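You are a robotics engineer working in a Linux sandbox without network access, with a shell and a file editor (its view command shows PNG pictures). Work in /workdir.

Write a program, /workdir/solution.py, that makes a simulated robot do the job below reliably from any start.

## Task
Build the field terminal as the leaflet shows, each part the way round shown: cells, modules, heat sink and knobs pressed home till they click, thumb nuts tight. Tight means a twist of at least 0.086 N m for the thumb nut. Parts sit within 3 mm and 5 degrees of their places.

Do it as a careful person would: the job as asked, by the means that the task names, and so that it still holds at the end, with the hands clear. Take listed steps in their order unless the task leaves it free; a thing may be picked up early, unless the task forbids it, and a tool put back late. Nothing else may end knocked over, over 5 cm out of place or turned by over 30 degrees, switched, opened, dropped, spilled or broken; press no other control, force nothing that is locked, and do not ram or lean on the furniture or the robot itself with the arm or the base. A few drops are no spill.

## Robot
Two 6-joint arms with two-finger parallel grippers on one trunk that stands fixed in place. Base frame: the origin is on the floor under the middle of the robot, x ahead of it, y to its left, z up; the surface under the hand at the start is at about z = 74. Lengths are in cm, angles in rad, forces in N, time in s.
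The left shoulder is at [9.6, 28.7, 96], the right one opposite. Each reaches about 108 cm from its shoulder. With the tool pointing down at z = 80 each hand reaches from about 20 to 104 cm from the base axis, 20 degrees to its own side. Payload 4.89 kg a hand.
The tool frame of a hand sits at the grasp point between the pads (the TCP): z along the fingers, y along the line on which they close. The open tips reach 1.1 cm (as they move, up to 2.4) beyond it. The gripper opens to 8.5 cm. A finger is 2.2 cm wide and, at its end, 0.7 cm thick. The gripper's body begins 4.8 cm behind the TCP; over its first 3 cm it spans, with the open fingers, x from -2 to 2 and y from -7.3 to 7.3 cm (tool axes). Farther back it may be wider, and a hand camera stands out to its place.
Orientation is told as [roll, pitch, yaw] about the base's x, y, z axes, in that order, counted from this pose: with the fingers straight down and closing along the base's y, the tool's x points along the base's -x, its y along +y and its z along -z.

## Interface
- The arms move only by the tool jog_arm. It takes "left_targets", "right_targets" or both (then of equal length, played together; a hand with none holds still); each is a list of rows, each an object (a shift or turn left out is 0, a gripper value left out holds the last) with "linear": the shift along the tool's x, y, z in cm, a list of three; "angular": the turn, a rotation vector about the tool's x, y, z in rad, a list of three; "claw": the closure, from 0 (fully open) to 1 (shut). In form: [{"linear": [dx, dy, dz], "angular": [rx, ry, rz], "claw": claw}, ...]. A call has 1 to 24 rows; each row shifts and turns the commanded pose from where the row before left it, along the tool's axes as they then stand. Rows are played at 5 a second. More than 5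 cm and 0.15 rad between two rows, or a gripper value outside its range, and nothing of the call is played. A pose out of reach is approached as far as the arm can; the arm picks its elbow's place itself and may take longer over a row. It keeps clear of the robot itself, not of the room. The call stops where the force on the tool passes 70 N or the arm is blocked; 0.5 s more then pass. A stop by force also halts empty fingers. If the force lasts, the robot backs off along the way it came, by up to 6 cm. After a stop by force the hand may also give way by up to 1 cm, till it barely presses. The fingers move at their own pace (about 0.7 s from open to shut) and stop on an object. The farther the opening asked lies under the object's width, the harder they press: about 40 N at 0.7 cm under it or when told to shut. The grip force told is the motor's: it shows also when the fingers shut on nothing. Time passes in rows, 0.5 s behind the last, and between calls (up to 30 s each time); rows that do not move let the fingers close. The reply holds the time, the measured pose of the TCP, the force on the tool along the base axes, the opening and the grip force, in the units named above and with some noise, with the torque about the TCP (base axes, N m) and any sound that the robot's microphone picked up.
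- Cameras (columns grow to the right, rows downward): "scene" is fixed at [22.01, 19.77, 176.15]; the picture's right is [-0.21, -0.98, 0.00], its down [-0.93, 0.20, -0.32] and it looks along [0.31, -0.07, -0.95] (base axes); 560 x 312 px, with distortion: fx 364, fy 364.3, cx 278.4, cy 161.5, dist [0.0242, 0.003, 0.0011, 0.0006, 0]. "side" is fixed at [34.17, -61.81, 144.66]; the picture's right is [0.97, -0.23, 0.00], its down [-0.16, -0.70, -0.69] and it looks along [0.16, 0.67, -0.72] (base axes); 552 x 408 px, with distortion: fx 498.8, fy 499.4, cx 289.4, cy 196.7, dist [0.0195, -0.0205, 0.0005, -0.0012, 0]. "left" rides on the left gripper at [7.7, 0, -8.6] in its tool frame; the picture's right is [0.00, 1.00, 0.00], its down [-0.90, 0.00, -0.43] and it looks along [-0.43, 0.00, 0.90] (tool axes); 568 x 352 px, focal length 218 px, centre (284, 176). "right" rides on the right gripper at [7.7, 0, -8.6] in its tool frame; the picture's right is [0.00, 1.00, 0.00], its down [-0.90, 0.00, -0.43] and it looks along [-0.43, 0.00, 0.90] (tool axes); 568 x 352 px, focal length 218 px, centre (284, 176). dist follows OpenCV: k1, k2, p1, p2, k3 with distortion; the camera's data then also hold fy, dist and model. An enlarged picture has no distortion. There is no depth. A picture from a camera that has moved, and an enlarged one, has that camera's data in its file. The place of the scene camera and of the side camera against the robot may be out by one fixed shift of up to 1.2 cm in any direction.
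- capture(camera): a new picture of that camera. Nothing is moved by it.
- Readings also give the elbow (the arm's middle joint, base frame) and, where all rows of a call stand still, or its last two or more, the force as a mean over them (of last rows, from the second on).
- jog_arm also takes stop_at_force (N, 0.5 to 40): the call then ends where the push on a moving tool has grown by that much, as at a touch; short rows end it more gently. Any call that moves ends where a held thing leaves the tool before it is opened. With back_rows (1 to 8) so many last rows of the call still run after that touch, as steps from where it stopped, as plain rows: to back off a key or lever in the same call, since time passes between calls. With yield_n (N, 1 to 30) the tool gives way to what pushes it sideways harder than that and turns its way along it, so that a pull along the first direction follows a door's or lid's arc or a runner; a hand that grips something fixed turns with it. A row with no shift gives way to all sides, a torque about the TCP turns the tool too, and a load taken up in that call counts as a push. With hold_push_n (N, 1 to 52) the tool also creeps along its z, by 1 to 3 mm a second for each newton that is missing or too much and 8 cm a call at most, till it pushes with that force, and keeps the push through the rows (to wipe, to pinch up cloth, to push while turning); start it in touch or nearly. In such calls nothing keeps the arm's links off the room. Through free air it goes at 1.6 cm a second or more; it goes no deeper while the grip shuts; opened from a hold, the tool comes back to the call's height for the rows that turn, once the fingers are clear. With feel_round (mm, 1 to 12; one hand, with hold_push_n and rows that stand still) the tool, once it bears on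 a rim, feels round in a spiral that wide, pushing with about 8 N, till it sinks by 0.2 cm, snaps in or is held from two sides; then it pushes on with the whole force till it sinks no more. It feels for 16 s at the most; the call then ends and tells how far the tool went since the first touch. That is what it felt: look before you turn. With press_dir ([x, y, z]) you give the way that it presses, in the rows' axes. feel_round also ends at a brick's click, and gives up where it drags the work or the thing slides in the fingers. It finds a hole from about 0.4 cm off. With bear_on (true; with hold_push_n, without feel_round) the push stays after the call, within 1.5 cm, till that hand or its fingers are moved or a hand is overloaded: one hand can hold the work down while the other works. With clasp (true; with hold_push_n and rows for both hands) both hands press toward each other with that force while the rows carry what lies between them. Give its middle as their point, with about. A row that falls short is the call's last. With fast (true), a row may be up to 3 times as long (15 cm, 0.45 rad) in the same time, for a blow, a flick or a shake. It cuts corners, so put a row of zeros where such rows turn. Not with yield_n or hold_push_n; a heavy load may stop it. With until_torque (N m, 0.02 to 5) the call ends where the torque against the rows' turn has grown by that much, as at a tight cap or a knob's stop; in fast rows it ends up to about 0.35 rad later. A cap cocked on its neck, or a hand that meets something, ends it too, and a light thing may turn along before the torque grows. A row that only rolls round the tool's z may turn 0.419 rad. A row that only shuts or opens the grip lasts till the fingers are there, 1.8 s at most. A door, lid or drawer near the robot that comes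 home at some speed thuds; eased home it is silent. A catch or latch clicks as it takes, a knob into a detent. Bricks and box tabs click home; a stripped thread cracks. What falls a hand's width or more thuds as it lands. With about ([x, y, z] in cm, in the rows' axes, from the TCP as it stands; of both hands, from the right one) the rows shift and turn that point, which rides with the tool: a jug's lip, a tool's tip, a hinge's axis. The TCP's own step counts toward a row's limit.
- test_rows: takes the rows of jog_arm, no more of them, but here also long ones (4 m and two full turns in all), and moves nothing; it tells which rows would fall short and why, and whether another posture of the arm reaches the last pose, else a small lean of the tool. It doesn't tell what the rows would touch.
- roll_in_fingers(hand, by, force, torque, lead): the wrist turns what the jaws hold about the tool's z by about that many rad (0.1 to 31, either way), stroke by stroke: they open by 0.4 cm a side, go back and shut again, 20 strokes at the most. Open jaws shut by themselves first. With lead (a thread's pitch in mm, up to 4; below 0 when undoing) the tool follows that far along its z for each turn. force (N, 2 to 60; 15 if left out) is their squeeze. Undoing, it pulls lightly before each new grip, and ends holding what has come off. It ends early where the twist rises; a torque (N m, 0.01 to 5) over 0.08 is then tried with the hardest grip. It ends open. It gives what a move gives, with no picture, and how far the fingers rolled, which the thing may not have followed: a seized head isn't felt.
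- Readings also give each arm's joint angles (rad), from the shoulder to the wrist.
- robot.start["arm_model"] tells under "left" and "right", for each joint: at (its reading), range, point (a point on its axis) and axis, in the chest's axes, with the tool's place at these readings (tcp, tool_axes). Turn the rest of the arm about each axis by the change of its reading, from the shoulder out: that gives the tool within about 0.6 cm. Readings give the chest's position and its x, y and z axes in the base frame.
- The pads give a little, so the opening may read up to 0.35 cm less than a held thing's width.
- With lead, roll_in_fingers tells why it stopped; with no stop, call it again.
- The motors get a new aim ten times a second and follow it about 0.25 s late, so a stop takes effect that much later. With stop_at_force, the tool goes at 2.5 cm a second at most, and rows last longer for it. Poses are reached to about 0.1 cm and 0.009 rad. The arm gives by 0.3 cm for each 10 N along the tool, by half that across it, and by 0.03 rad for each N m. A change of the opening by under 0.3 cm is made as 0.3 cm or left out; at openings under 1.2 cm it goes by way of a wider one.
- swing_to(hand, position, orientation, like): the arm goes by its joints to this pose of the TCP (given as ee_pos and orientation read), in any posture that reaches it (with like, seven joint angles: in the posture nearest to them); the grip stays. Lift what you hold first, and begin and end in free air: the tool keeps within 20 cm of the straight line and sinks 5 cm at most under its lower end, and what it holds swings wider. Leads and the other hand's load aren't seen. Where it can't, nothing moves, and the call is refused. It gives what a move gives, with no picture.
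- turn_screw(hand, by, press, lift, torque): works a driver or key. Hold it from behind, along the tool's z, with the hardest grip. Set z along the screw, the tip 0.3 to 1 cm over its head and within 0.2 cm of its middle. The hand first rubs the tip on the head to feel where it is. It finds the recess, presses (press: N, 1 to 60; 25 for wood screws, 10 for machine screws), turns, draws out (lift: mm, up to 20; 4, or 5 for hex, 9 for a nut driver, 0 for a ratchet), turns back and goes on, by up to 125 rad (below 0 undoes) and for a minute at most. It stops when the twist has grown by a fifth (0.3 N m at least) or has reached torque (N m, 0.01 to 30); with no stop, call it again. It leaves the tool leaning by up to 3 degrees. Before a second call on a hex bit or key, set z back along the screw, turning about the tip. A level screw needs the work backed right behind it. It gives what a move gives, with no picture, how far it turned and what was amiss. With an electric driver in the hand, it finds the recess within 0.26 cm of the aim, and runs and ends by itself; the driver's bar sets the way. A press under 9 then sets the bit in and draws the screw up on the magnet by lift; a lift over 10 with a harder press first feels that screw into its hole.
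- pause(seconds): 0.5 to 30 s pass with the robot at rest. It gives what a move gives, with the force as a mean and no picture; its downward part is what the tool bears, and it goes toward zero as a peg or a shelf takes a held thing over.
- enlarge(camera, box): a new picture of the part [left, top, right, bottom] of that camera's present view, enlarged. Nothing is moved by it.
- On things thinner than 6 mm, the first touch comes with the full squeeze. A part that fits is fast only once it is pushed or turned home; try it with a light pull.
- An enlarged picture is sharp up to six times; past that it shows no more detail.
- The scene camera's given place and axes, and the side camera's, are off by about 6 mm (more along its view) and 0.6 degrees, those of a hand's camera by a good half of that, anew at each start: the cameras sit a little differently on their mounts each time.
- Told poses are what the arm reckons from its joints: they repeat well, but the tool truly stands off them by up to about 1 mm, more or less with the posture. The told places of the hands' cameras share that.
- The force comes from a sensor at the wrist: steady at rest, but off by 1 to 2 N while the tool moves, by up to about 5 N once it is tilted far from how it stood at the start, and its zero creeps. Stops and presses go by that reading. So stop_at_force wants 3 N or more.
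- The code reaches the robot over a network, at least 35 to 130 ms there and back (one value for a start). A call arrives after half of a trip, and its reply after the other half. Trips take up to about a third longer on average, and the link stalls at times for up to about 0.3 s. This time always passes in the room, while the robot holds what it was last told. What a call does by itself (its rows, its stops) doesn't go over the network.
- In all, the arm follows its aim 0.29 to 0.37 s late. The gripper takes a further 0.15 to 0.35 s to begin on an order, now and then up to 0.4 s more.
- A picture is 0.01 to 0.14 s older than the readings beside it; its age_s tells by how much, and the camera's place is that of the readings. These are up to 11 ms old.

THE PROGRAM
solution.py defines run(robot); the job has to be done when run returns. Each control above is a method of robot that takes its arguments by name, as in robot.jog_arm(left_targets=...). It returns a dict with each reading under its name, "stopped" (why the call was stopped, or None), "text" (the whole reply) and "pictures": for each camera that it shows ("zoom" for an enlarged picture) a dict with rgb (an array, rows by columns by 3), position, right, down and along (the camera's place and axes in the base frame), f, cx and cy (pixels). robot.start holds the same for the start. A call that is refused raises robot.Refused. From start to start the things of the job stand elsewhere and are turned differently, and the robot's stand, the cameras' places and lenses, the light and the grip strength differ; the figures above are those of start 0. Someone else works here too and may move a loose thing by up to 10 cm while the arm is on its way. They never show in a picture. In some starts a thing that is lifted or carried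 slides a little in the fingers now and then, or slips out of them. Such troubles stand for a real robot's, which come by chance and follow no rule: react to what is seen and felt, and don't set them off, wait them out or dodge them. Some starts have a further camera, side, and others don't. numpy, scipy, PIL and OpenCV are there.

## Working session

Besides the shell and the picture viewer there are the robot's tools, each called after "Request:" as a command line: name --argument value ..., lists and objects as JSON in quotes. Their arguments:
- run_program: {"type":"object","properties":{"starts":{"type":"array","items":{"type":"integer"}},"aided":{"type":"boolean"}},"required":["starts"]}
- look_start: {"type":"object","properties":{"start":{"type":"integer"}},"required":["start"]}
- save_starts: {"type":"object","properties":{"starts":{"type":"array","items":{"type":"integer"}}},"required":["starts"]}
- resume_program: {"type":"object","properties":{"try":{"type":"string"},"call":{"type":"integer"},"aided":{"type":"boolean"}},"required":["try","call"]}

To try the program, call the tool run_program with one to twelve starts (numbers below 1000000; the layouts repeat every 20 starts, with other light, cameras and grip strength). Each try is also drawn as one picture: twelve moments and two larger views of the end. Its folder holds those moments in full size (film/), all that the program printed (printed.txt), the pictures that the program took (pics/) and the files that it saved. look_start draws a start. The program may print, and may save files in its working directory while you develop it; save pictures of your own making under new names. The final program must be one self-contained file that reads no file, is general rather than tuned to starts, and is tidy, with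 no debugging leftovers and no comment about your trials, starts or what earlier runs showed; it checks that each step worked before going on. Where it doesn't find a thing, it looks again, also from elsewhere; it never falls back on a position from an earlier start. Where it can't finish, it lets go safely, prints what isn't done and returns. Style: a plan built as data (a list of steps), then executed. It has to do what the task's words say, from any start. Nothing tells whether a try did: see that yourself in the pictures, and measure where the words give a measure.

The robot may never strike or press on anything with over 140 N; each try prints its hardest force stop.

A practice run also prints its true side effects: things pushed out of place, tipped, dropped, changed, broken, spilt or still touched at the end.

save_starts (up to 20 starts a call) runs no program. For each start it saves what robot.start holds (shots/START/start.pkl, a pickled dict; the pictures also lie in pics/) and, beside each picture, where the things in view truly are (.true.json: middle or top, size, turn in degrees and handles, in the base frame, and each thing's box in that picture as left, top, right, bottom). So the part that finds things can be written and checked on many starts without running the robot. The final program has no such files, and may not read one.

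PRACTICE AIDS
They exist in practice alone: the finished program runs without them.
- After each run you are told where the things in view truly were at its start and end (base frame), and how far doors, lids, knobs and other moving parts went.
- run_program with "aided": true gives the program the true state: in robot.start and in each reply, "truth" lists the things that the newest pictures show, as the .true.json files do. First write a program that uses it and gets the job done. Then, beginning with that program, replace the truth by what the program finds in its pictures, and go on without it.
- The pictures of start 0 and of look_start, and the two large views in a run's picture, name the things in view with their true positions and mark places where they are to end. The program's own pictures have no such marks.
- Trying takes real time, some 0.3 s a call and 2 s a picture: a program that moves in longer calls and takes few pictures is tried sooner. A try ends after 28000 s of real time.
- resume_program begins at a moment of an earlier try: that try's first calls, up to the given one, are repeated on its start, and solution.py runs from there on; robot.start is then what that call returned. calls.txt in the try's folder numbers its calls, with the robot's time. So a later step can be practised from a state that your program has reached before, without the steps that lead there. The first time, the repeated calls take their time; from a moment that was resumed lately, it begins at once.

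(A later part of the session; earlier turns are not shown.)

```bash
cd /workdir && cat dev/p3_see.py dev/p4_find.py dev/p4_room.py
```

```text
# ----------------------------------------------------------------------------
# Pictures, and fitting shapes to the edges in them
# ----------------------------------------------------------------------------

class View:
    """One picture of a hand camera. `mount` corrects the camera's told place."""

    def __init__(self, picture, mount=np.eye(4), clutter=()):
        self.rgb = picture['rgb']
        self.f, self.centre = picture['f'], np.array([picture['cx'], picture['cy']]) - 0.5
        self.size = np.array(self.rgb.shape[1::-1])
        self.told = shift(*picture['position'])
        axes = np.c_[picture['right'], picture['down'], picture['along']]
        self.told[:3, :3] = Rotation.from_matrix(axes).as_matrix()
        self.pose = self.told @ mount
        self.clutter = list(clutter)
        self.blurs, self.tones, self.hidden = {}, None, None

    def pixels(self, points):
        return self.centre + self.f * points[..., :2] / np.maximum(points[..., 2:], 0.1)

    def project(self, points):
        return self.pixels(apply(inv(self.pose), points))

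    def rays(self, pixels):
        flat = (np.asarray(pixels, float) - self.centre) / self.f
        return unit(np.c_[flat, np.ones(len(flat))]) @ self.pose[:3, :3].T

    def at_height(self, pixels, z):
        rays = self.rays(pixels)
        return self.pose[:3, 3] + rays * (z - self.pose[2, 3]) / np.minimum(rays[:, 2:], -1e-3)

    def inside(self, pixels, margin=0):
        return ((pixels >= margin) & (pixels <= self.size - 1 - margin)).all(-1)

    def shown(self, pixels):
        """Whether these pixels lie in the picture and not behind the hand."""
        if self.hidden is None:
            self.hidden = np.zeros(self.rgb.shape[:2], np.uint8)
            for solids, pose in self.clutter:
                for solid in solids:
                    corners = self.project(apply(pose, solid.corners)).clip(-9999, 9999).astype(np.int32)
                    cv2.fillConvexPoly(self.hidden, cv2.convexHull(corners), 1)
        column, row = np.moveaxis(np.clip(pixels + 0.5, 0, self.size - 1).astype(int), -1, 0)
        return self.inside(pixels) & (self.hidden[row, column] == 0)

    def sample(self, pixels, blur=0.7):
        blur = round(blur * 2) / 2 + 0.2
        if blur not in self.blurs:
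            self.blurs[blur] = cv2.GaussianBlur(self.rgb.astype(np.float32), (0, 0), blur)
        return lookup(self.blurs[blur], pixels)


def lookup(image, pixels):
    flat = np.asarray(pixels, np.float32).reshape(-1, 2)
    grid = np.zeros((len(flat) // 1024 + 1, 1024, 2), np.float32)
    grid.reshape(-1, 2)[:len(flat)] = flat
    values = cv2.remap(image, grid, None, cv2.INTER_LINEAR, borderMode=cv2.BORDER_REPLICATE)
    return values.reshape(len(grid) * 1024, -1)[:len(flat)].reshape(*pixels.shape[:-1], -1)


class Edges:
    """The edges of a shape that a view should show, with the change of colour across each."""

    def __init__(self, view, solids, pose, spacing, around=()):
        origin = view.pose[:3, 3]
        points, along, across = outline_points(solids, apply(inv(pose), origin), spacing)
        keep = view.inside(view.project(apply(pose, points)), 3)
        points, along, across = points[keep], along[keep], across[keep]
        scene = [(solids, pose)] + list(around) + view.clutter
        sides = apply(pose, np.vstack([points - 0.03 * across, points + 0.03 * across])) - origin
        far, colour, shiny, owner = (a.reshape(2, len(points), *a.shape[1:]) for a in cast(scene, origin, unit(sides)))
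        distance = np.linalg.norm(sides[:len(points)], axis=1)
        change = colour[1] - colour[0]
        keep = (owner[0] == 0) & (np.abs(far[0] - distance) < 0.6) & (far[1] > distance - 0.05)
        keep &= np.nan_to_num(np.linalg.norm(change, axis=1)) > 30
        self.view, self.points, self.along, self.across = view, points[keep], along[keep], across[keep]
        self.change, self.shiny = unit(change[keep]), shiny.any(0)[keep]

    def lay(self, to_camera):
        """Pixels, unit normals in the picture and pixels per cm."""
        points = apply(to_camera, self.points)
        pixels = self.view.pixels(points)
        along = unit(self.view.pixels(apply(to_camera, self.points + 0.01 * self.along)) - pixels)
        normals = np.c_[-along[:, 1], along[:, 0]]
        across = self.view.pixels(apply(to_camera, self.points + 0.01 * self.across)) - pixels
        return pixels, normals * np.sign((normals * across).sum(1))[:, None], self.view.f / points[:, 2]

    def strength(self, steps):
        """How well steps of colour (edges along the first axis) suit the edges."""
        signed = np.einsum('n...c,nc->n...', steps, self.change)
        shiny = self.shiny.reshape(-1, *[1] * (signed.ndim - 1))
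        return np.where(shiny, np.linalg.norm(steps, axis=-1), signed)

    def search(self, to_camera, reach):
        """Looks across each edge, up to `reach` cm, for the step of colour that suits it."""
        pixels, self.normals, self.scale = self.lay(to_camera)
        stride = np.maximum(reach * self.scale / 12, 0.25)
        offsets = stride[:, None] * np.arange(-14, 15)
        line = pixels[:, None] + offsets[..., None] * self.normals[:, None]
        side = self.normals[:, None, ::-1] * (1, -1) * np.maximum(stride, 1.0)[:, None, None]
        blur = max(0.5, 0.7 * np.median(stride))
        profile = sum(self.view.sample(line + k * side, blur) for k in (-1, 0, 1)) / 3
        steps = (profile[:, 2:] - profile[:, :-2]) * np.maximum(1.0 / stride, 1.0)[:, None, None]
        strength = self.strength(steps)
        inner = strength[:, 1:-1]
        peaks = (inner >= strength[:, :-2]) & (inner > strength[:, 2:]) & (inner > 6)
        merit = peaks * np.sqrt(np.maximum(inner, 0)) * np.exp(-0.5 * (np.arange(-12, 13) / 8) ** 2)
        best, rows = merit.argmax(1), np.arange(len(pixels))
        a, b, c = (strength[rows, best + k] for k in range(3))
        offset = (best - 12 + 0.5 * (a - c) / np.minimum(a - 2 * b + c, -1e-6)) * stride
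        self.found = pixels + offset[:, None] * self.normals
        self.weight = peaks.any(1) * np.clip(b / 30, 0, 1) * self.view.inside(self.found, 2)

    def misses(self, to_camera):
        pixels = self.view.pixels(apply(to_camera, self.points))
        return ((pixels - self.found) * self.normals).sum(1) / self.scale


def solve(groups, place, x, prior, spread, reaches):
    """Adjusts the parameters x till the edges lie on those of the pictures. `place(x, view)` gives the
    shape's pose before the camera. Returns x and the share of the edges that were met."""
    groups = [g for g in groups if len(g.points)]
    if not groups:
        return x, 0.0

    def misses(x):
        return np.concatenate([g.misses(place(x, g.view)) for g in groups])

    for reach in reaches:
        for g in groups:
            g.search(place(x, g.view), reach)
        weight = np.concatenate([g.weight for g in groups])
        noise = np.hypot(0.4 / np.concatenate([g.scale for g in groups]), 0.012)
        base = misses(x)
        slopes = np.array([misses(x + step) - base for step in 1e-4 * np.eye(len(x))]).T / 1e-4
        step = np.zeros(len(x))
        for width in np.linspace(0.8, 0.25, 6) * reach:
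            miss = base + slopes @ step
            trust = weight / (1 + (miss / np.maximum(width, 1.5 * noise)) ** 2) ** 2 / (3 * noise) ** 2
            normal = slopes.T @ (slopes * trust[:, None]) + np.diag(spread ** -2.0)
            step -= np.linalg.solve(normal, slopes.T @ (trust * miss) + (x + step - prior) / spread ** 2)
        x = x + step
    return x, float(np.mean((weight > 0.2) & (np.abs(misses(x)) < 2 * noise + 0.01)))


def fit(views, solids, pose, spread, rounds, spacing, around=()):
    """The pose near the given one at which the solids suit the views, and the share of edges met.
    `spread` tells how far it may be off: along and about its own axes, through its middle."""
    middle = shift(*np.mean([solid.middle for solid in solids], axis=0))
    x = np.zeros(6)

    def placed(x):
        return pose @ middle @ twist(x) @ inv(middle)

    for reaches in rounds:
        groups = [Edges(view, solids, placed(x), spacing, around) for view in views]
        x, share = solve(groups, lambda x, view: inv(view.pose) @ placed(x), x, np.zeros(6),
                         np.maximum(spread, 1e-4), reaches)
    return placed(x), share
# ----------------------------------------------------------------------------
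# Finding things by their colours
# ----------------------------------------------------------------------------

def tones(rgb):
    """Redness, yellowness and the log of the brightness."""
    r, g, b = np.moveaxis(np.asarray(rgb, np.float32), -1, 0)
    total = r + g + b + 60
    return np.stack([(r - g) / total, (g - b) / total, np.log(total)], -1)


def balanced(view):
    """The picture's tones, with the light and the colour cast set by the bare bench."""
    if view.tones is None:
        image = cv2.GaussianBlur(view.rgb.astype(np.float32), (0, 0), 0.8)
        raw = tones(image)
        smooth = np.abs(raw[..., 2] - cv2.blur(raw[..., 2], (9, 9))) < 0.015
        plain = smooth & (np.abs(raw[..., :2]).max(-1) < 0.06)
        if plain.sum() < 500:
            plain = np.ones_like(plain)
        plain &= raw[..., 2] > np.percentile(raw[..., 2][plain], 90) - 0.35
        view.tones = tones(image * BENCH / np.median(image[plain], axis=0))
    return view.tones


def blobs(view, hue):
    """Middles (pixels) and areas (square cm on the bench) of the patches of one hue."""
    image = balanced(view)
    red, yellow, light = np.moveaxis(image, -1, 0)
    if hue == 'any':
        ground = cv2.medianBlur((light * 35).clip(0, 255).astype(np.uint8), 81) / 35
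        mask = (np.hypot(red, yellow) > 0.04) | (np.abs(light - ground + 0.06) > 0.22)
    else:
        mask = {'warm': (yellow > 0.045) & (red + yellow > 0.08) & (red > -0.15 * yellow),
                'blue': red + yellow < -0.12,
                'red': (red > 0.11) & (yellow < 0.045),
                'dark': (light < 5.75) & (np.abs(red) < 0.04) & (np.abs(yellow) < 0.04)}[hue]
    mask = mask.astype(np.uint8)
    if hue != 'dark':
        mask = cv2.morphologyEx(mask, cv2.MORPH_CLOSE, np.ones((5, 5), np.uint8))
    found = []
    for contour in cv2.findContours(mask, cv2.RETR_LIST, cv2.CHAIN_APPROX_SIMPLE)[0]:
        if len(contour) >= 4:
            hull = cv2.convexHull(contour)[:, 0].astype(float)
            flat = view.at_height(hull, TABLE + 1)[:, :2].astype(np.float32)
            found.append((np.array(cv2.minAreaRect(contour)[0]), cv2.contourArea(flat)))
    return found


PROBES = 32


class Look:
    """What a shape looks like from above, as coloured probe points."""

    def __init__(self, solids, glare):
        self.glare = glare
        corners = np.vstack([solid.corners for solid in solids])
        low, high = corners.min(0), corners.max(0)
        self.radius = np.linalg.norm(corners[:, :2], axis=1).max()
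        self.bounds = np.array([(x, y, z) for x in (low[0], high[0]) for y in (low[1], high[1]) for z in (low[2], high[2])])
        pitch = 0.07 if self.radius < 4 else 0.11
        x, y = np.meshgrid(np.arange(low[0] - 1.2, high[0] + 1.2, pitch), np.arange(low[1] - 1.2, high[1] + 1.2, pitch))
        origin = np.array([0.0, 0.0, 500.0])
        rays = unit(np.c_[x.ravel(), y.ravel(), np.full(x.size, high[2])] - origin)
        far, colour, shiny, owner = cast([(solids, np.eye(4))], origin, rays)
        gap = cv2.distanceTransform((owner < 0).reshape(x.shape).astype(np.uint8), cv2.DIST_L2, 3).ravel() * pitch
        points = origin + rays * np.where(owner < 0, 500 - high[2] / 2, far)[:, None]
        used = (owner == 0) | (np.abs(gap - 0.8) < 0.2)
        groups = np.unique(colour.round(), axis=0, return_inverse=True)[1].ravel()
        members = [np.flatnonzero((groups == group) & used) for group in range(groups.max() + 1)]
        members = [m for m in members if len(m) > 0.01 * (owner == 0).sum()]
        chosen = np.concatenate([np.random.default_rng(0).choice(m, PROBES, replace=len(m) < PROBES) for m in members])
        self.weights = np.array([len(m) ** 0.25 for m in members])
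        self.weights /= self.weights.sum()
        soft = cv2.GaussianBlur(colour.reshape(*x.shape, 3), (0, 0), 0.08 / pitch).reshape(-1, 3)
        self.points, self.tones = points[chosen], tones(soft[chosen])
        self.vivid = np.hypot(*self.tones[:, :2].T)
        self.hue = unit(self.tones[:, :2] + 1e-6)
        self.leeway = np.where(shiny[chosen], 0.7, np.where(self.vivid > 0.1, 0.6, 0.35))

    def likeness(self, view, places, lift):
        """For each place (x, y, yaw): 1 where the picture shows just these colours, down to 0."""
        x, y, yaw = (places[:, k, None] for k in range(3))
        u, v, w = self.points.T
        points = np.stack([x + u * np.cos(yaw) - v * np.sin(yaw), y + u * np.sin(yaw) + v * np.cos(yaw),
                           TABLE + lift + w + 0 * x], -1)
        pixels = view.project(points)
        red, yellow, light = np.moveaxis(lookup(balanced(view), pixels), -1, 0)
        along, across = red * self.hue[:, 0] + yellow * self.hue[:, 1], yellow * self.hue[:, 0] - red * self.hue[:, 1]
        pale = along - np.clip(along, (0.55 - 0.5 * self.glare) * self.vivid, 1.4 * self.vivid)
        miss = (pale / (0.025 + 0.1 * self.vivid)) ** 2 + (across / (0.03 + 0.25 * self.vivid)) ** 2
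        lighter = light - self.tones[:, 2]
        alike = np.exp(-0.5 * (miss + (lighter / (self.leeway + self.glare * (lighter > 0))) ** 2))
        alike = np.where(view.shown(pixels), alike, 0.3).reshape(len(places), -1, PROBES).mean(2)
        return np.exp(np.log(0.95 * alike + 0.05) @ self.weights)

    def search(self, view, places, lift, step, swing):
        """The best of these places, improved in ever finer steps, and its likeness."""
        around = np.array([(x, y, a) for x in (0, -1, 1) for y in (0, -1, 1) for a in (0, -1, 1)])
        scores = np.concatenate([self.likeness(view, part, lift) for part in np.array_split(places, len(places) // 2000 + 1)])
        results = []
        for best in places[np.argsort(-scores)[:3]]:
            for share in (0.7, 0.7, 0.4, 0.4, 0.2, 0.2):
                tried = best + share * around * (step, step, swing)
                scores = self.likeness(view, tried, lift)
                best = tried[scores.argmax()]
            results.append((scores.max(), best))
        return max(results, key=lambda result: result[0])


def spread_places(middle, reach, step, yaws, anchor=(0.0, 0.0)):
    """Places (x, y, yaw) that put the anchor of a shape on a grid round the middle."""
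    grid = np.arange(-round(reach / step), round(reach / step) + 1) * step
    x, y, yaw = (a.ravel() for a in np.meshgrid(middle[0] + grid, middle[1] + grid, yaws))
    return np.c_[x - anchor[0] * np.cos(yaw) + anchor[1] * np.sin(yaw),
                 y - anchor[0] * np.sin(yaw) - anchor[1] * np.cos(yaw), yaw]


@dataclass(eq=False)
class Spot:
    """A place where a thing seems to lie."""
    kind: 'Kind'
    pose: np.ndarray
    score: float


class Kind:
    """A sort of thing. It looks the same after a turn by `period` (0 if round). Its `marks` are patches of
    colour to find it by: hue, least and greatest area, the patch's place on it and how far off that may seem."""

    def __init__(self, name, solids, period, marks, lift=0.0, glare=0.0):
        self.name, self.solids, self.period, self.marks, self.lift = name, solids, period, marks, lift
        self.look = Look(solids, glare)
        self.swing = min(0.26, 0.8 / self.look.radius) if period else 0.0
        self.step = min(0.6, 0.15 * self.look.radius + 0.05)

    def yaws(self):
        return np.arange(0, self.period, self.swing) if self.period else np.zeros(1)

    def corners(self, pose, pad=0.0):
        bounds = self.look.bounds
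        return apply(pose, bounds + pad * np.sign(bounds - bounds.mean(0)))

    def sightings(self, stations, hidden=lambda view, point: False):
        """Where sets of neighbouring views seem to show this kind, the likeliest first."""
        found = []
        for views in stations:
            first = views[0]
            for hue, least, most, anchor, reach in self.marks:
                for pixel, area in blobs(first, hue):
                    if least <= area <= most:
                        seed = first.at_height([pixel], TABLE + self.lift + anchor[2])[0]
                        if hidden(first, seed):
                            continue
                        places = spread_places(seed, reach, self.step, self.yaws(), anchor)
                        place = self.look.search(first, places, self.lift, self.step, self.swing)[1]
                        scores = [self.look.likeness(view, place[None], self.lift)[0] for view in views]
                        found.append((np.mean(scores), place))
        distinct = []
        for score, place in sorted(found, key=lambda sighting: -sighting[0]):
            if all(np.hypot(*(place - other)[:2]) > max(1.4, 0.6 * self.look.radius) for _, other in distinct):
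                distinct.append((score, place))
        return [Spot(self, on_table(*place, self.lift), score) for score, place in distinct]


TURN = 2 * np.pi
CASE = Kind('case', case_shape(), TURN, [('red', 0.15, 4, (3.5, -3.1, 1.7), 0.6), ('warm', 0.2, 1.2, (2.8, 6.7, 0.6), 0.6)])
CELL = Kind('cell', cell_shape(), TURN, [('blue', 4, 18, (-0.55, 0, 0.9), 0.6)])
PROCESSOR = Kind('processor module', processor_shape(), TURN, [('red', 4, 20, (0, 0, 0.5), 0.9), ('any', 8, 26, (0, 0, 0.5), 0.5)], glare=0.5)
RADIO = Kind('radio module', radio_shape(), TURN, [('warm', 0.3, 2.5, (0, 1.12, 0.8), 0.3), ('any', 3, 16, (0, 0, 0.5), 0.7)], glare=0.3)
SINK = Kind('heat sink', sink_shape(), TURN / 4, [('warm', 4, 15, (0, 0, 0.7), 0.3)])
SPEAKER = Kind('speaker', speaker_shape(), 0, [('dark', 3, 12, (0, 0, 0.7), 0.5), ('any', 4, 14, (0, 0, 0.7), 0.5)])
DISPLAY = Kind('display', display_shape(), TURN / 2, [('dark', 20, 75, (0, 0, 0.8), 1.8), ('any', 45, 90, (0, 0, 0.8), 0.6)])
KEYBOARD = Kind('keyboard', keyboard_shape(), TURN, [('warm', 2.5, 9, (0, -1.65, 1.0), 0.6)])
PLATE = Kind('face plate', plate_shape(), TURN, [('warm', 1.2, 6, (0, -8.13, 0.65), 0.6)], lift=1.2)
KNOB = Kind('knob', knob_shape(), 0, [('dark', 1.5, 7, (0, 0, 0.7), 0.4), ('any', 2, 8, (0, 0, 0.7), 0.4)])
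NUT = Kind('thumb nut', nut_shape(), 0, [('warm', 1.0, 5, (0, 0, 0.6), 0.4), ('any', 1, 6, (0, 0, 0.6), 0.4)])
# ----------------------------------------------------------------------------
# What stands on the bench: heights from pictures taken at different places
# ----------------------------------------------------------------------------

def tall_points(views):
    """Points well above the bench on whose height the views agree."""
    heights = np.arange(TABLE, TABLE + 26, 0.4)
    patch = 1.6 * np.stack(np.meshgrid(np.arange(-2, 3), np.arange(-2, 3)), -1).reshape(-1, 2)
    greys = [np.log(cv2.GaussianBlur(view.rgb.astype(np.float32), (0, 0), 1.0).mean(2) + 20) for view in views]

    def pattern(grey, pixels):
        values = lookup(grey, pixels)[..., 0]
        values = values - values.mean(-1, keepdims=True)
        return values / np.sqrt((values ** 2).sum(-1, keepdims=True) + 0.002)

    found = []
    for view, grey in zip(views, greys):
        slope = np.hypot(*np.gradient(grey))
        rows, columns = np.nonzero((slope > 0.012) & (slope == cv2.dilate(slope, np.ones((7, 7), np.uint8))))
        pixels = np.c_[columns, rows][view.inside(np.c_[columns, rows], 4)]
        pixels = pixels[view.shown(pixels)]
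        if not len(pixels):
            continue
        own = pattern(grey, pixels[:, None] + patch)
        rays = view.rays((pixels[:, None] + patch).reshape(-1, 2)).reshape(len(pixels), 1, -1, 3)
        steps = rays / np.minimum(rays[..., 2:], -1e-3) * (heights - view.pose[2, 3])[:, None, None]
        points = (view.pose[:3, 3] + steps).astype(np.float32)
        middles = points[:, :, len(patch) // 2]
        total, count = np.zeros(middles.shape[:2]), np.zeros(middles.shape[:2])
        for other, other_grey in zip(views, greys):
            if other is not view:
                seen = other.shown(other.project(middles))
                if seen.any():
                    match = (pattern(other_grey, other.project(points[seen])) * own[np.nonzero(seen)[0]]).sum(-1)
                    total[seen] += np.maximum(match, 0)
                    count += seen
        score = total / 2
        best = score.argmax(1)
        rival = np.where(np.abs(heights - heights[best, None]) > 2.5, score, 0).max(1)
        judged = count[:, 0] > 0
        sure = judged & (score.max(1) > 0.8) & (score.max(1) > rival + 0.1) & (heights[best] > TABLE + 2.5)
        found.append(middles[sure, best[sure]])
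    found = np.vstack(found) if found else np.zeros((0, 3))
    return found[cKDTree(found).query_ball_point(found, 2.0, return_length=True) >= 4]


def hand_balls(opening):
    """The gripper, its camera and the wrist as balls (x, y, z, radius) in the tool frame."""
    tip, y = tip_reach(opening), opening / 2
    elbow = -6.2 - 0.3 * opening
    finger = [(-0.55, y + 0.6, tip - 0.6, 0.7), (0.55, y + 0.6, tip - 0.6, 0.7), (0, y + 0.9, tip - 2.3, 1.2),
              (0, y + 1.9, tip - 4.8, 1.4), (0, y / 2 + 4.2, (tip - 5 + elbow) / 2, 1.0), (0, 5.6 + 0.1 * y, elbow, 1.1),
              (0, y / 2 + 1, -5, 2.0)]
    body = [(0, 0, -9, 3.4), (0, 0, -13, 3.9), (7.7, 0, -10.5, 2.4), (4.5, 0, -12, 2.2), (-3.8, 0, -10.7, 2.1),
            (0, 0, -18, 4.3), (0, 0, -25, 5.5)]
    return np.array(finger + [(x, -y, z, r) for x, y, z, r in finger] + body)


class Skyline:
    """How far a point is from the columns under the tall points."""
    CORNER, CELL, COUNT = np.array([10.0, -80.0, TABLE]), 0.7, (160, 230, 56)

    def __init__(self, points):
        tops = np.full(self.COUNT[:2], -1)
        cells = np.round((points - self.CORNER) / self.CELL).astype(int)
        cells = cells[((cells >= 0) & (cells < self.COUNT)).all(1)]
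        np.maximum.at(tops, (cells[:, 0], cells[:, 1]), cells[:, 2])
        tops = ndimage.grey_closing(tops, size=7)
        tops[0, 0] = 0
        self.gaps = self.CELL * ndimage.distance_transform_edt(np.arange(self.COUNT[2]) > tops[..., None]).astype(np.float32)

    def gap(self, points):
        cells = np.moveaxis((points - self.CORNER) / self.CELL, -1, 0)
        return ndimage.map_coordinates(self.gaps, cells, order=1, mode='nearest')


def box_gap(points, pose, bounds):
    local = apply(inv(pose), points)
    return np.linalg.norm(np.maximum(np.maximum(bounds.min(0) - local, local - bounds.max(0)), 0), axis=-1)
```

Request:
run_program --starts '[6,2,8,15]'

```text
start 6: the program ran to its end; ended at 525 s after 326 calls; force stops 4, the hardest at 113 N; side effects: none; picture: runs/015_start6/film.png
truly, at the start (base frame, cm): terminal case middle [56.5, 1.7, 76.6], turned -84.0 degrees; round speaker middle [47.0, -36.2, 74.6], turned -1.0 degrees; keyboard unit middle [35.5, -14.0, 74.5], turned 81.0 degrees; display unit middle [58.3, -15.5, 74.4], turned 26.0 degrees; face plate middle [62.4, 18.7, 75.5], turned -100.0 degrees; battery cell middle [73.0, -5.5, 74.9], turned 179.0 degrees; battery cell middle [48.8, -17.0, 74.9], turned -100.0 degrees; processor module middle [65.8, -24.8, 74.5], turned 16.0 degrees; heat sink middle [70.7, -10.8, 74.6], turned -35.0 degrees; radio module middle [69.3, -19.2, 74.5], turned 102.0 degrees; thumb nut middle [78.0, 30.6, 74.5], turned 107.0 degrees; thumb nut middle [75.0, 6.9, 74.5], turned -170.0 degrees; thumb nut middle [55.6, 34.1, 74.5], turned -59.0 degrees; thumb nut middle [76.3, 0.5, 74.5], turned -171.0 degrees; encoder knob middle [49.0, 14.1, 74.7], turned 24.0 degrees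; encoder knob middle [42.1, 26.9, 74.7], turned -127.0 degrees
truly, at the end (base frame, cm): terminal case middle [56.6, 1.6, 76.6], turned -84.0 degrees; round speaker middle [56.8, 1.7, 75.2], turned 20.0 degrees; keyboard unit middle [35.5, -14.0, 74.5], turned 81.0 degrees; display unit middle [58.3, -15.5, 74.4], turned 26.0 degrees; face plate middle [62.4, 18.7, 75.5], turned -100.0 degrees; battery cell middle [53.5, 1.3, 75.6], turned -84.0 degrees; battery cell middle [50.4, 0.9, 75.6], turned -84.0 degrees; processor module middle [61.1, 4.4, 75.1], turned -84.0 degrees; heat sink middle [61.1, 4.1, 76.0], turned 6.0 degrees; radio module middle [61.7, -0.6, 75.1], turned -83.0 degrees; thumb nut middle [78.0, 30.6, 74.5], turned 107.0 degrees; thumb nut middle [75.0, 6.9, 74.5], turned -170.0 degrees; thumb nut middle [55.6, 34.1, 74.5], turned -59.0 degrees; thumb nut middle [76.3, 0.5, 74.5], turned -171.0 degrees; encoder knob middle [49.0, 14.1, 74.7], turned 24.0 degrees; encoder knob middle [42.1, 26.9, 74.7], turned -127.0 degrees
Stopped: the right arm was stopped: stopped in row 4 (right hand): the force on the tool passed its limit at 70 N (the readings are from after the stop); the commanded pose is now the measured one.
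Not done: display, keyboard, face plate, knob 1, knob 2, thumb nut 1, thumb nut 2, thumb nut 3, thumb nut 4

start 2: the program ran to its end; ended at 1556 s after 551 calls; force stops 0; side effects: none; picture: runs/015_start2/film.png
truly, at the start (base frame, cm): terminal case middle [65.4, 7.7, 76.6], turned -91.0 degrees; round speaker middle [78.4, 1.3, 74.6], turned 39.0 degrees; keyboard unit middle [57.0, -6.9, 74.5], turned -89.0 degrees; display unit middle [66.8, -8.0, 74.4], turned -66.0 degrees; face plate middle [67.0, 23.9, 75.5], turned -83.0 degrees; battery cell middle [77.5, -15.2, 74.9], turned 87.0 degrees; battery cell middle [41.8, -23.2, 74.9], turned -4.0 degrees; processor module middle [44.3, -3.7, 74.5], turned -77.0 degrees; heat sink middle [78.2, -7.0, 74.6], turned 127.0 degrees; radio module middle [75.3, -22.3, 74.5], turned 4.0 degrees; thumb nut middle [51.9, 25.0, 74.5], turned -37.0 degrees; thumb nut middle [50.4, 20.0, 74.5], turned 53.0 degrees; thumb nut middle [73.6, 34.1, 74.5], turned 93.0 degrees; thumb nut middle [78.2, 34.1, 74.5], turned -123.0 degrees; encoder knob middle [77.8, 8.8, 74.7], turned -12.0 degrees; encoder knob middle [44.1, 10.8, 74.7], turned -141.0 degrees
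truly, at the end (base frame, cm): terminal case middle [65.4, 7.7, 76.6], turned -92.0 degrees; round speaker middle [65.7, 7.8, 75.2], turned 37.0 degrees; keyboard unit middle [61.3, 7.8, 77.2], turned -92.0 degrees; display unit middle [69.5, 7.6, 77.1], turned 88.0 degrees; face plate middle [65.4, 7.7, 77.9], turned -92.0 degrees; battery cell middle [62.3, 7.8, 75.7], turned -91.0 degrees; battery cell middle [59.2, 7.9, 75.6], turned -91.0 degrees; processor module middle [70.2, 9.9, 75.1], turned -92.0 degrees; heat sink middle [70.2, 9.6, 76.0], turned 88.0 degrees; radio module middle [70.1, 4.8, 75.1], turned -92.0 degrees; thumb nut middle [72.9, 2.0, 78.8], turned -170.0 degrees; thumb nut middle [57.8, 13.4, 78.8], turned 12.0 degrees; thumb nut middle [73.3, 12.9, 78.8], turned 63.0 degrees; thumb nut middle [57.4, 2.5, 78.8], turned 177.0 degrees; encoder knob middle [65.2, 3.6, 79.0], turned -47.0 degrees; encoder knob middle [65.5, 11.8, 79.0], turned -115.0 degrees
The terminal is built.

start 8: the program ran to its end; ended at 1521 s after 555 calls; force stops 0; side effects: none; picture: runs/015_start8/film.png
truly, at the start (base frame, cm): terminal case middle [63.5, -4.5, 76.6], turned -90.0 degrees; round speaker middle [66.7, -32.6, 74.6], turned -56.0 degrees; keyboard unit middle [44.0, -8.3, 74.5], turned -154.0 degrees; display unit middle [62.9, -21.1, 74.4], turned -108.0 degrees; face plate middle [71.7, 14.7, 75.5], turned -91.0 degrees; battery cell middle [42.7, -33.0, 74.9], turned 138.0 degrees; battery cell middle [77.8, -30.8, 74.9], turned -148.0 degrees; processor module middle [63.4, -40.4, 74.5], turned -134.0 degrees; heat sink middle [42.5, -20.7, 74.6], turned -54.0 degrees; radio module middle [88.3, -30.2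, 74.5], turned 92.0 degrees; thumb nut middle [53.0, 19.2, 74.5], turned 67.0 degrees; thumb nut middle [60.3, 28.5, 74.5], turned 65.0 degrees; thumb nut middle [79.0, 1.0, 74.5], turned -71.0 degrees; thumb nut middle [45.0, 9.3, 74.5], turned 101.0 degrees; encoder knob middle [75.8, -12.8, 74.7], turned 31.0 degrees; encoder knob middle [72.5, -21.9, 74.7], turned -15.0 degrees
truly, at the end (base frame, cm): terminal case middle [63.5, -4.1, 76.6], turned -90.0 degrees; round speaker middle [63.8, -4.1, 75.2], turned -26.0 degrees; keyboard unit middle [59.4, -4.1, 77.2], turned -90.0 degrees; display unit middle [67.6, -4.1, 77.1], turned -90.0 degrees; face plate middle [63.5, -4.1, 77.9], turned -90.0 degrees; battery cell middle [60.4, -4.1, 75.6], turned -90.0 degrees; battery cell middle [57.3, -4.1, 75.6], turned -90.0 degrees; processor module middle [68.3, -1.8, 75.1], turned -90.0 degrees; heat sink middle [68.3, -2.1, 76.0], turned -90.0 degrees; radio module middle [68.3, -6.9, 75.1], turned -90.0 degrees; thumb nut middle [55.7, 1.3, 78.8], turned 29.0 degrees; thumb nut middle [71.2, -9.5, 78.8], turned 60.0 degrees; thumb nut middle [71.2, 1.4, 78.8], turned -126.0 degrees; thumb nut middle [55.7, -9.6, 78.8], turned 63.0 degrees; encoder knob middle [63.5, 0.0, 79.0], turned 93.0 degrees; encoder knob middle [63.5, -8.2, 79.0], turned 15.0 degrees
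The terminal is built.

start 15: the program ran to its end; ended at 885 s after 566 calls; force stops 0; side effects: none; picture: runs/015_start15/film.png
truly, at the start (base frame, cm): terminal case middle [69.5, -3.1, 76.6], turned -97.0 degrees; round speaker middle [86.2, -29.7, 74.6], turned -39.0 degrees; keyboard unit middle [52.4, -2.4, 74.5], turned -67.0 degrees; display unit middle [78.4, -19.2, 74.4], turned 92.0 degrees; face plate middle [66.2, 15.2, 75.5], turned -91.0 degrees; battery cell middle [64.8, -19.7, 74.9], turned -48.0 degrees; battery cell middle [82.7, 0.6, 74.9], turned -104.0 degrees; processor module middle [79.0, -30.7, 74.5], turned 164.0 degrees; heat sink middle [88.9, -35.0, 74.6], turned 120.0 degrees; radio module middle [73.1, -39.5, 74.5], turned 146.0 degrees; thumb nut middle [53.6, 14.4, 74.5], turned -40.0 degrees; thumb nut middle [66.2, 28.4, 74.5], turned -170.0 degrees; thumb nut middle [89.5, 19.2, 74.5], turned 127.0 degrees; thumb nut middle [79.6, 11.5, 74.5], turned 15.0 degrees; encoder knob middle [82.5, 26.7, 74.7], turned -34.0 degrees; encoder knob middle [76.1, 26.3, 74.7], turned 41.0 degrees
truly, at the end (base frame, cm): terminal case middle [68.4, -3.2, 76.6], turned -96.0 degrees; round speaker middle [68.8, -3.2, 75.2], turned -28.0 degrees; keyboard unit middle [52.4, -2.4, 74.5], turned -67.0 degrees; display unit middle [78.4, -19.2, 74.4], turned 92.0 degrees; face plate middle [66.2, 15.2, 75.5], turned -91.0 degrees; battery cell middle [62.3, -2.6, 75.7], turned -96.0 degrees; battery cell middle [65.3, -2.9, 75.7], turned -96.0 degrees; processor module middle [73.4, -1.4, 75.1], turned -96.0 degrees; heat sink middle [68.8, -2.4, 76.5], turned -139.0 degrees; radio module middle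 [72.9, -6.5, 75.1], turned -97.0 degrees; thumb nut middle [53.6, 14.4, 74.5], turned -40.0 degrees; thumb nut middle [66.2, 28.4, 74.5], turned -170.0 degrees; thumb nut middle [89.5, 19.2, 74.5], turned 127.0 degrees; thumb nut middle [79.6, 11.5, 74.5], turned 15.0 degrees; encoder knob middle [82.5, 26.7, 74.7], turned -34.0 degrees; encoder knob middle [76.1, 26.3, 74.7], turned 41.0 degrees
Stopped: the right arm was stopped: stopped in row 6 (right hand): the held thing left the tool; the commanded pose is now the measured one.
Not done: heat sink, display, keyboard, face plate, knob 1, knob 2, thumb nut 1, thumb nut 2, thumb nut 3, thumb nut 4
```

```bash
cd /workdir && cat runs/015_start6/notes.txt | cut -c1-230 | sed -n 1,200p
```

```text
[69 88s] calibrated left [-0.213 -0.329  0.189  0.001 -0.001  0.007 56.484  1.645 -1.469] 0.896
[82 115s] calibrated right [ 0.146 -0.191  0.198 -0.004  0.003 -0.002 56.606  1.652 -1.463] 0.848
[82 115s] radio module [(0.84, 69.5, -19.1), (0.69, 56.6, 35.4)]
[82 115s] processor module [(0.96, 66.0, -24.9), (0.67, 59.7, -47.7)]
[82 115s] cell [(0.96, 73.3, -5.4), (0.94, 49.0, -17.1)]
[82 115s] speaker [(0.89, 47.2, -36.2), (0.7, 51.4, -47.9)]
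[82 115s] heat sink [(0.97, 70.9, -11.0), (0.53, 49.0, -50.4)]
[82 115s] display [(0.83, 58.7, -15.2), (0.64, 45.3, 35.6)]
[82 115s] keyboard [(0.87, 35.6, -14.0), (0.6, 72.4, -12.0)]
[82 115s] face plate [(0.89, 62.6, 18.7), (0.51, 68.6, 13.0)]
[82 115s] knob [(0.89, 48.9, 14.0), (0.87, 41.9, 27.3), (0.45, 98.2, 26.3)]
[82 115s] thumb nut [(0.98, 74.8, 6.8), (0.97, 78.1, 30.6), (0.96, 55.5, 34.0), (0.95, 76.4, 0.5), (0.33, 68.3, -19.5)]
[82 115s] ===== radio module
[82 115s]   grasp ('right', 4.71, 0, 2.0)
[84 132s]   nearby [(0.85, 69.2, -19.3), (0.62, 64.6, -15.0), (0.6, 77.9, -15.4), (0.6, 67.4, -26.4)]
[85 132s]   close look [-0.167  0.22   0.    -0.    -0.    -0.011] [0.97, 0.38]
[89 141s]   at grasp [-0.002  0.007 -0.031 -0.    -0.     0.001] 0.864 0.779 tool [0.123 0.09  0.067]
[90 143s]   shut 2.4 26.5 [-0.4  0.   0.7]
[91 143s]   load [ 0.031 -0.02   0.001 -0.    -0.    -0.005] 0.963 [ 0.032 -0.022  0.054 -0.026 -0.005 -0.005] 0.975
[95 152s]   case [ 0.009  0.026  0.048 -0.001  0.001  0.   ] 0.833
[98 158s]   load [ 0.077 -0.073  0.001 -0.001 -0.    -0.012] 0.902 [ 0.098 -0.028  0.1   -0.018 -0.015 -0.003] 0.896
[99 158s]   case [ 0.008  0.002  0.016  0.    -0.002 -0.001] 0.839
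[100 160s]   align [ 0.024  0.064 -0.014] [ 0.001 -0.002  0.002]
[101 163s]   align [0.064 0.004 0.006] [ 0.001 -0.002 -0.   ]
[102 165s]   align [0.034 0.015 0.016] [-0.002  0.002  0.003]
[103 167s]   align [-0.006 -0.015  0.006] [-0.002  0.002 -0.002]
[104 170s]   touch [-0.001 -0.016  0.056] [-0.6  0.2  1.3]
[105 172s]   push 15 [0.014 0.005 0.006] [-3.6 -1.8 14. ]
[106 174s]    HEARD heard: snap
[106 174s]   push 25 [-0.036 -0.003 -0.094] [-6.3 -3.8 24.8]
[111 182s]   case [ 0.006 -0.012 -0.016 -0.002  0.001  0.002] 0.833
[112 182s]   seated [-0.018  0.012 -0.155  0.029  0.009  0.007] 0.985
[112 182s] ===== processor module
[112 182s]   grasp ('right', 0.0, 0, 3.1)
[115 189s]   nearby [(0.97, 65.9, -24.9)]
[116 189s]   close look [-0.09  -0.024  0.    -0.    -0.     0.007] [0.93]
[120 197s]   at grasp [-0.001 -0.    -0.038 -0.    -0.     0.   ] 0.912 0.887 tool [ 0.101  0.03  -0.043]
[121 199s]   shut 3.21 28.0 [ 0.1 -0.3  0.1]
[122 199s]   load [ 0.005 -0.032  0.004 -0.    -0.001  0.008] 0.949 [-0.055 -0.047  0.088 -0.019  0.005  0.001] 0.953
[125 206s]   case [-0.049 -0.013 -0.022  0.004 -0.001 -0.001] 0.932
[128 212s]   load [ 0.082 -0.004  0.004 -0.    -0.001  0.007] 0.922 [-0.016 -0.012  0.141 -0.021  0.009 -0.005] 0.944
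[129 212s]   case [-0.003 -0.006  0.006 -0.     0.001 -0.   ] 0.886
[130 214s]   align [ 0.024 -0.    -0.065] [-0.    -0.001 -0.003]
[131 217s]   touch [ 0.015 -0.005  0.195] [-0.5 -0.3  0.6]
[132 219s]    HEARD heard: snap
[132 219s]   push 15 [ 0.052 -0.009 -0.075] [-4.3 -3.8 14.1]
[137 227s]   case [-0.005  0.053 -0.003 -0.    -0.    -0.002] 0.905
[138 227s]   seated [ 0.026  0.034 -0.006  0.069 -0.015 -0.007] 0.856
[138 227s] ===== front cell
[138 227s]   grasp ('right', 3.14, 0, 2.3)
[140 231s]   nearby [(0.95, 73.1, -5.5)]
[141 231s]   close look [ 0.187  0.167 -0.    -0.    -0.     0.015] [0.64]
[142 231s]   close look [ 0.176  0.173 -0.    -0.    -0.     0.015] [0.64]
[142 231s]   grasp ('right', 3.14, 0, 1.9)
[144 235s]   nearby [(0.95, 48.9, -17.0)]
[145 235s]   close look [-0.075 -0.078 -0.    -0.    -0.    -0.009] [0.91]
[149 243s]   at grasp [-0.006 -0.017 -0.086 -0.     0.    -0.003] 0.877 0.754 tool [0.028 0.013 0.091]
[150 246s]   shut 1.84 30.3 [-0.1 -0.1  0.2]
[151 246s]   load [0.008 0.023 0.002 0.    0.001 0.004] 0.773 [-0.141  0.033 -0.158  0.     0.023  0.006] 0.86
[154 251s]   case [ 0.036 -0.01  -0.033  0.     0.002 -0.001] 0.879
[157 256s]   load [-0.063 -0.016  0.004  0.     0.001 -0.009] 0.819 [-0.051 -0.013  0.019  0.     0.01  -0.006] 0.812
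[158 256s]   case [ 0.002  0.     0.006 -0.     0.001  0.   ] 0.828
[159 259s]   align [ 0.076 -0.033  0.035] [-0.002  0.001  0.004]
[160 261s]   align [-0.001 -0.014  0.014] [-0.002 -0.    -0.005]
[161 263s]   touch [-0.041  0.006  1.104] [ 0.   0.5 -0.4]
[162 265s]   push [-0.057  0.036  0.536] [-1.3 -0.5  6.5]
[163 267s]    HEARD heard: snap
[163 267s]   push 15 [-0.048  0.032 -0.074] [-2.3 -0.6  9.6]
[168 275s]   case [ 0.043 -0.036  0.011 -0.001  0.     0.004] 0.88
[169 275s]   seated [-0.042  0.022 -0.085  0.     0.007  0.   ] 0.769
[169 275s] ===== back cell
[224 334s] radio module []
[224 334s] processor module []
[224 334s] cell [(0.96, 73.2, -5.4)]
[224 334s] speaker [(0.89, 47.2, -36.2), (0.7, 53.0, -48.4)]
[224 334s] heat sink [(0.97, 70.9, -11.0), (0.53, 49.4, -50.4)]
[224 334s] display [(0.83, 58.6, -15.2), (0.63, 45.2, 35.7)]
[224 334s] keyboard [(0.87, 35.6, -14.0), (0.6, 72.5, -11.9)]
[224 334s] face plate [(0.89, 62.6, 18.7), (0.52, 68.7, 13.0)]
[224 334s] knob [(0.89, 48.9, 13.9), (0.87, 41.9, 27.2), (0.47, 77.5, -34.1)]
[224 334s] thumb nut [(0.98, 74.8, 6.8), (0.97, 78.0, 30.7), (0.96, 55.5, 33.9), (0.95, 76.4, 0.5), (-0.14, 54.0, 19.7)]
[224 334s]   grasp ('left', 3.14, 0, 2.2)
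[226 348s]   nearby [(0.95, 73.0, -5.5)]
[227 348s]   close look [ 0.182  0.102 -0.     0.    -0.     0.015] [0.87]
[231 356s]   at grasp [-0.025  0.018 -0.105 -0.    -0.    -0.002] 0.868 0.752 tool [ 0.026 -0.03  -0.009]
[232 358s]   shut 1.84 28.7 [-0.4 -0.8  0.4]
[233 358s]   load [-0.027  0.046 -0.004 -0.    -0.001  0.   ] 0.816 [-0.144  0.041 -0.131 -0.     0.011  0.001] 0.83
[236 365s]   case [-0.022 -0.072 -0.004  0.001 -0.002 -0.005] 0.897
[239 370s]   load [-0.051 -0.055  0.002  0.     0.001 -0.003] 0.842 [ 0.08  -0.049  0.138  0.    -0.011 -0.002] 0.841
[240 370s]   case [ 0.002  0.002 -0.014  0.    -0.001  0.   ] 0.887
[241 373s]   align [-0.016 -0.063 -0.001] [ 0.    -0.     0.005]
[242 375s]   align [ 0.004 -0.052  0.009] [-0.002 -0.    -0.006]
[243 377s]   align [ 0.021  0.036 -0.04 ] [0.    0.001 0.005]
[244 380s]   align [0.034 0.023 0.047] [-0.001 -0.003  0.003]
[245 382s]   align [-0.029  0.002  0.01 ] [ 0.     0.001 -0.004]
[246 385s]   touch [-0.009  0.036  0.48 ] [-0.8  0.5 -1.4]
[247 387s]    HEARD heard: snap
[247 387s]   push 15 [ 0.028  0.032 -0.109] [-4.4  2.6 14.8]
[252 395s]   case [ 0.024 -0.043  0.004 -0.     0.001  0.002] 0.886
[253 395s]   seated [-0.021  0.038 -0.093 -0.    -0.013 -0.002] 0.808
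[253 395s] ===== speaker
[253 395s]   grasp ('right', 6.02, 0, 13.9)
[256 403s]   nearby [(0.85, 47.0, -36.2)]
[257 403s]   close look [-0.107 -0.077 -0.    -0.    -0.    -0.   ] [1.0]
[261 411s]   at grasp [ 0.002  0.003 -0.022  0.    -0.    -0.   ] 0.975 0.958 tool [-0.106 -0.024  0.039]
[262 413s]   shut 2.59 27.3 [-0.6  0.3  0.4]
[263 413s]   load [-0.009 -0.103 -0.    -0.    -0.     0.   ] 0.983 [ 0.022 -0.112 -0.034 -0.003 -0.008 -0.   ] 0.966
[266 420s]   case [ 0.006  0.089 -0.002 -0.001  0.001  0.006] 0.841
[269 425s]   load [ 0.006  0.001  0.003 -0.    -0.001 -0.   ] 0.991 [-0.063  0.021  0.093  0.001  0.003 -0.   ] 1.0
[270 425s]   case [-0.005 -0.008  0.011  0.001  0.     0.   ] 0.857
[271 428s]   align [ 0.008 -0.042  0.121] [-0.     0.002  0.002]
[272 430s]   align [-0.035 -0.057  0.002] [-0.002 -0.001  0.004]
[273 432s]   align [-0.025  0.01  -0.038] [-0.003 -0.001  0.004]
[274 435s]   align [ 0.022 -0.036  0.001] [ 0.005  0.    -0.001]
[275 437s]   align [-0.037  0.047  0.011] [-0.004  0.006 -0.   ]
[276 440s]   touch [ 0.013 -0.005 -0.039] [-0.5  0.2  1.4]
[277 442s]   push [ 0.029  0.015 -0.048] [-2.6 -1.2  8.3]
[282 450s]   case [ 0.008  0.013 -0.012 -0.     0.     0.001] 0.829
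[283 450s]   seated [-0.035 -0.057  0.018 -0.014  0.001  0.   ] 0.91
[283 450s] ===== heat sink
[283 450s]   grasp ('right', 4.71, 0, 4.7)
[285 453s]   nearby [(0.97, 70.8, -10.9)]
[286 453s]   close look [ 0.009  0.216  0.    -0.    -0.    -0.022] [0.94]
[290 461s]   at grasp [ 0.006  0.002 -0.045 -0.     0.    -0.   ] 0.899 0.886 tool [ 0.1    0.061 -0.041]
[291 464s]   shut 2.59 29.9 [-0.1  0.2  0.4]
[292 464s]   load [ 0.042  0.012  0.006 -0.002 -0.     0.011] 0.867 [ 0.046  0.068  0.088 -0.006 -0.004  0.012] 0.874
[295 469s]   case [ 0.023 -0.03  -0.001 -0.    -0.001 -0.   ] 0.814
[298 474s]   load [-0.022  0.046  0.004 -0.002 -0.001  0.   ] 0.914 [-0.016  0.053  0.033 -0.014 -0.008  0.002] 0.919
[299 474s]   case [-0.005  0.013 -0.009  0.001 -0.001 -0.   ] 0.837
[300 477s]   align [-0.026  0.051  0.005] [-0.003  0.003  0.004]
[301 479s]   align [ 0.014 -0.039  0.025] [-0.003  0.003  0.002]
[302 482s]   align [ 0.031 -0.02  -0.046] [ 0.004 -0.003 -0.006]
[303 484s]   align [ 0.002  0.007 -0.026] [0.003 0.003 0.003]
[304 486s]   touch [-0.017 -0.005  0.164] [0.  0.2 1.1]
[305 488s]   push 15 [0.003 0.005 0.134] [-3.3 -2.2 13.3]
[306 490s]    HEARD heard: snap
[306 490s]   push 25 [ 0.004 -0.014  0.024] [-6.  -4.1 26. ]
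[311 498s]   case [ 0.01  -0.005 -0.011 -0.001  0.001  0.001] 0.818
[312 498s]   seated [-0.006  0.023  0.03   0.015  0.002  0.   ] 0.888
[312 498s] ===== display
[312 498s]   grasp ('right', 0.0, 0, 4.4)
[314 501s]   nearby [(0.7, 58.4, -15.4)]
[315 501s]   close look [-0.385 -0.153 -0.    -0.     0.     0.011] [0.59]
[316 501s]   close look [-0.382 -0.15  -0.     0.     0.     0.013] [0.56]
[316 501s]   grasp ('left', 3.14, 0, 3.5)
[319 509s]   nearby []
[320 509s]   close look [-0.216 -0.193  0.     0.     0.    -0.033] [0.08]
[320 509s]   grasp ('right', 0.0, -0.5, 2.9)
[322 517s]    STOP stopped in row 19 (right hand): the force on the tool passed its limit at 113 N (the readings are from after the stop); the commanded pose is now the measured one
[322 517s] TROUBLE the right arm was stopped: stopped in row 19 (right hand): the force on the tool passed its limit at 113 N (the readings are from after the stop); the commanded pose is now the measured one
[322 517s] ===== display
[322 517s]   grasp ('right', 0.0, -0.5, 2.9)
[323 518s]    STOP stopped in row 3 (right hand): the force on the tool passed its limit at 70 N (the readings are from after the stop); the commanded pose is now the measured one
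[323 518s] TROUBLE the right arm was stopped: stopped in row 3 (right hand): the force on the tool passed its limit at 70 N (the readings are from after the stop); the commanded pose is now the measured one
[323 518s] ===== display
[323 518s]   grasp ('right', 0.0, -0.5, 2.9)
[324 519s]    STOP stopped in row 4 (right hand): the force on the tool passed its limit at 79 N (the readings are from after the stop); the commanded pose is now the measured one
[324 519s] TROUBLE the right arm was stopped: stopped in row 4 (right hand): the force on the tool passed its limit at 79 N (the readings are from after the stop); the commanded pose is now the measured one
[324 519s] ===== display
[324 519s]   grasp ('right', 0.0, -0.5, 2.9)
[325 521s]    STOP stopped in row 4 (right hand): the force on the tool passed its limit at 70 N (the readings are from after the stop); the commanded pose is now the measured one
[325 521s] TROUBLE the right arm was stopped: stopped in row 4 (right hand): the force on the tool passed its limit at 70 N (the readings are from after the stop); the commanded pose is now the measured one
```

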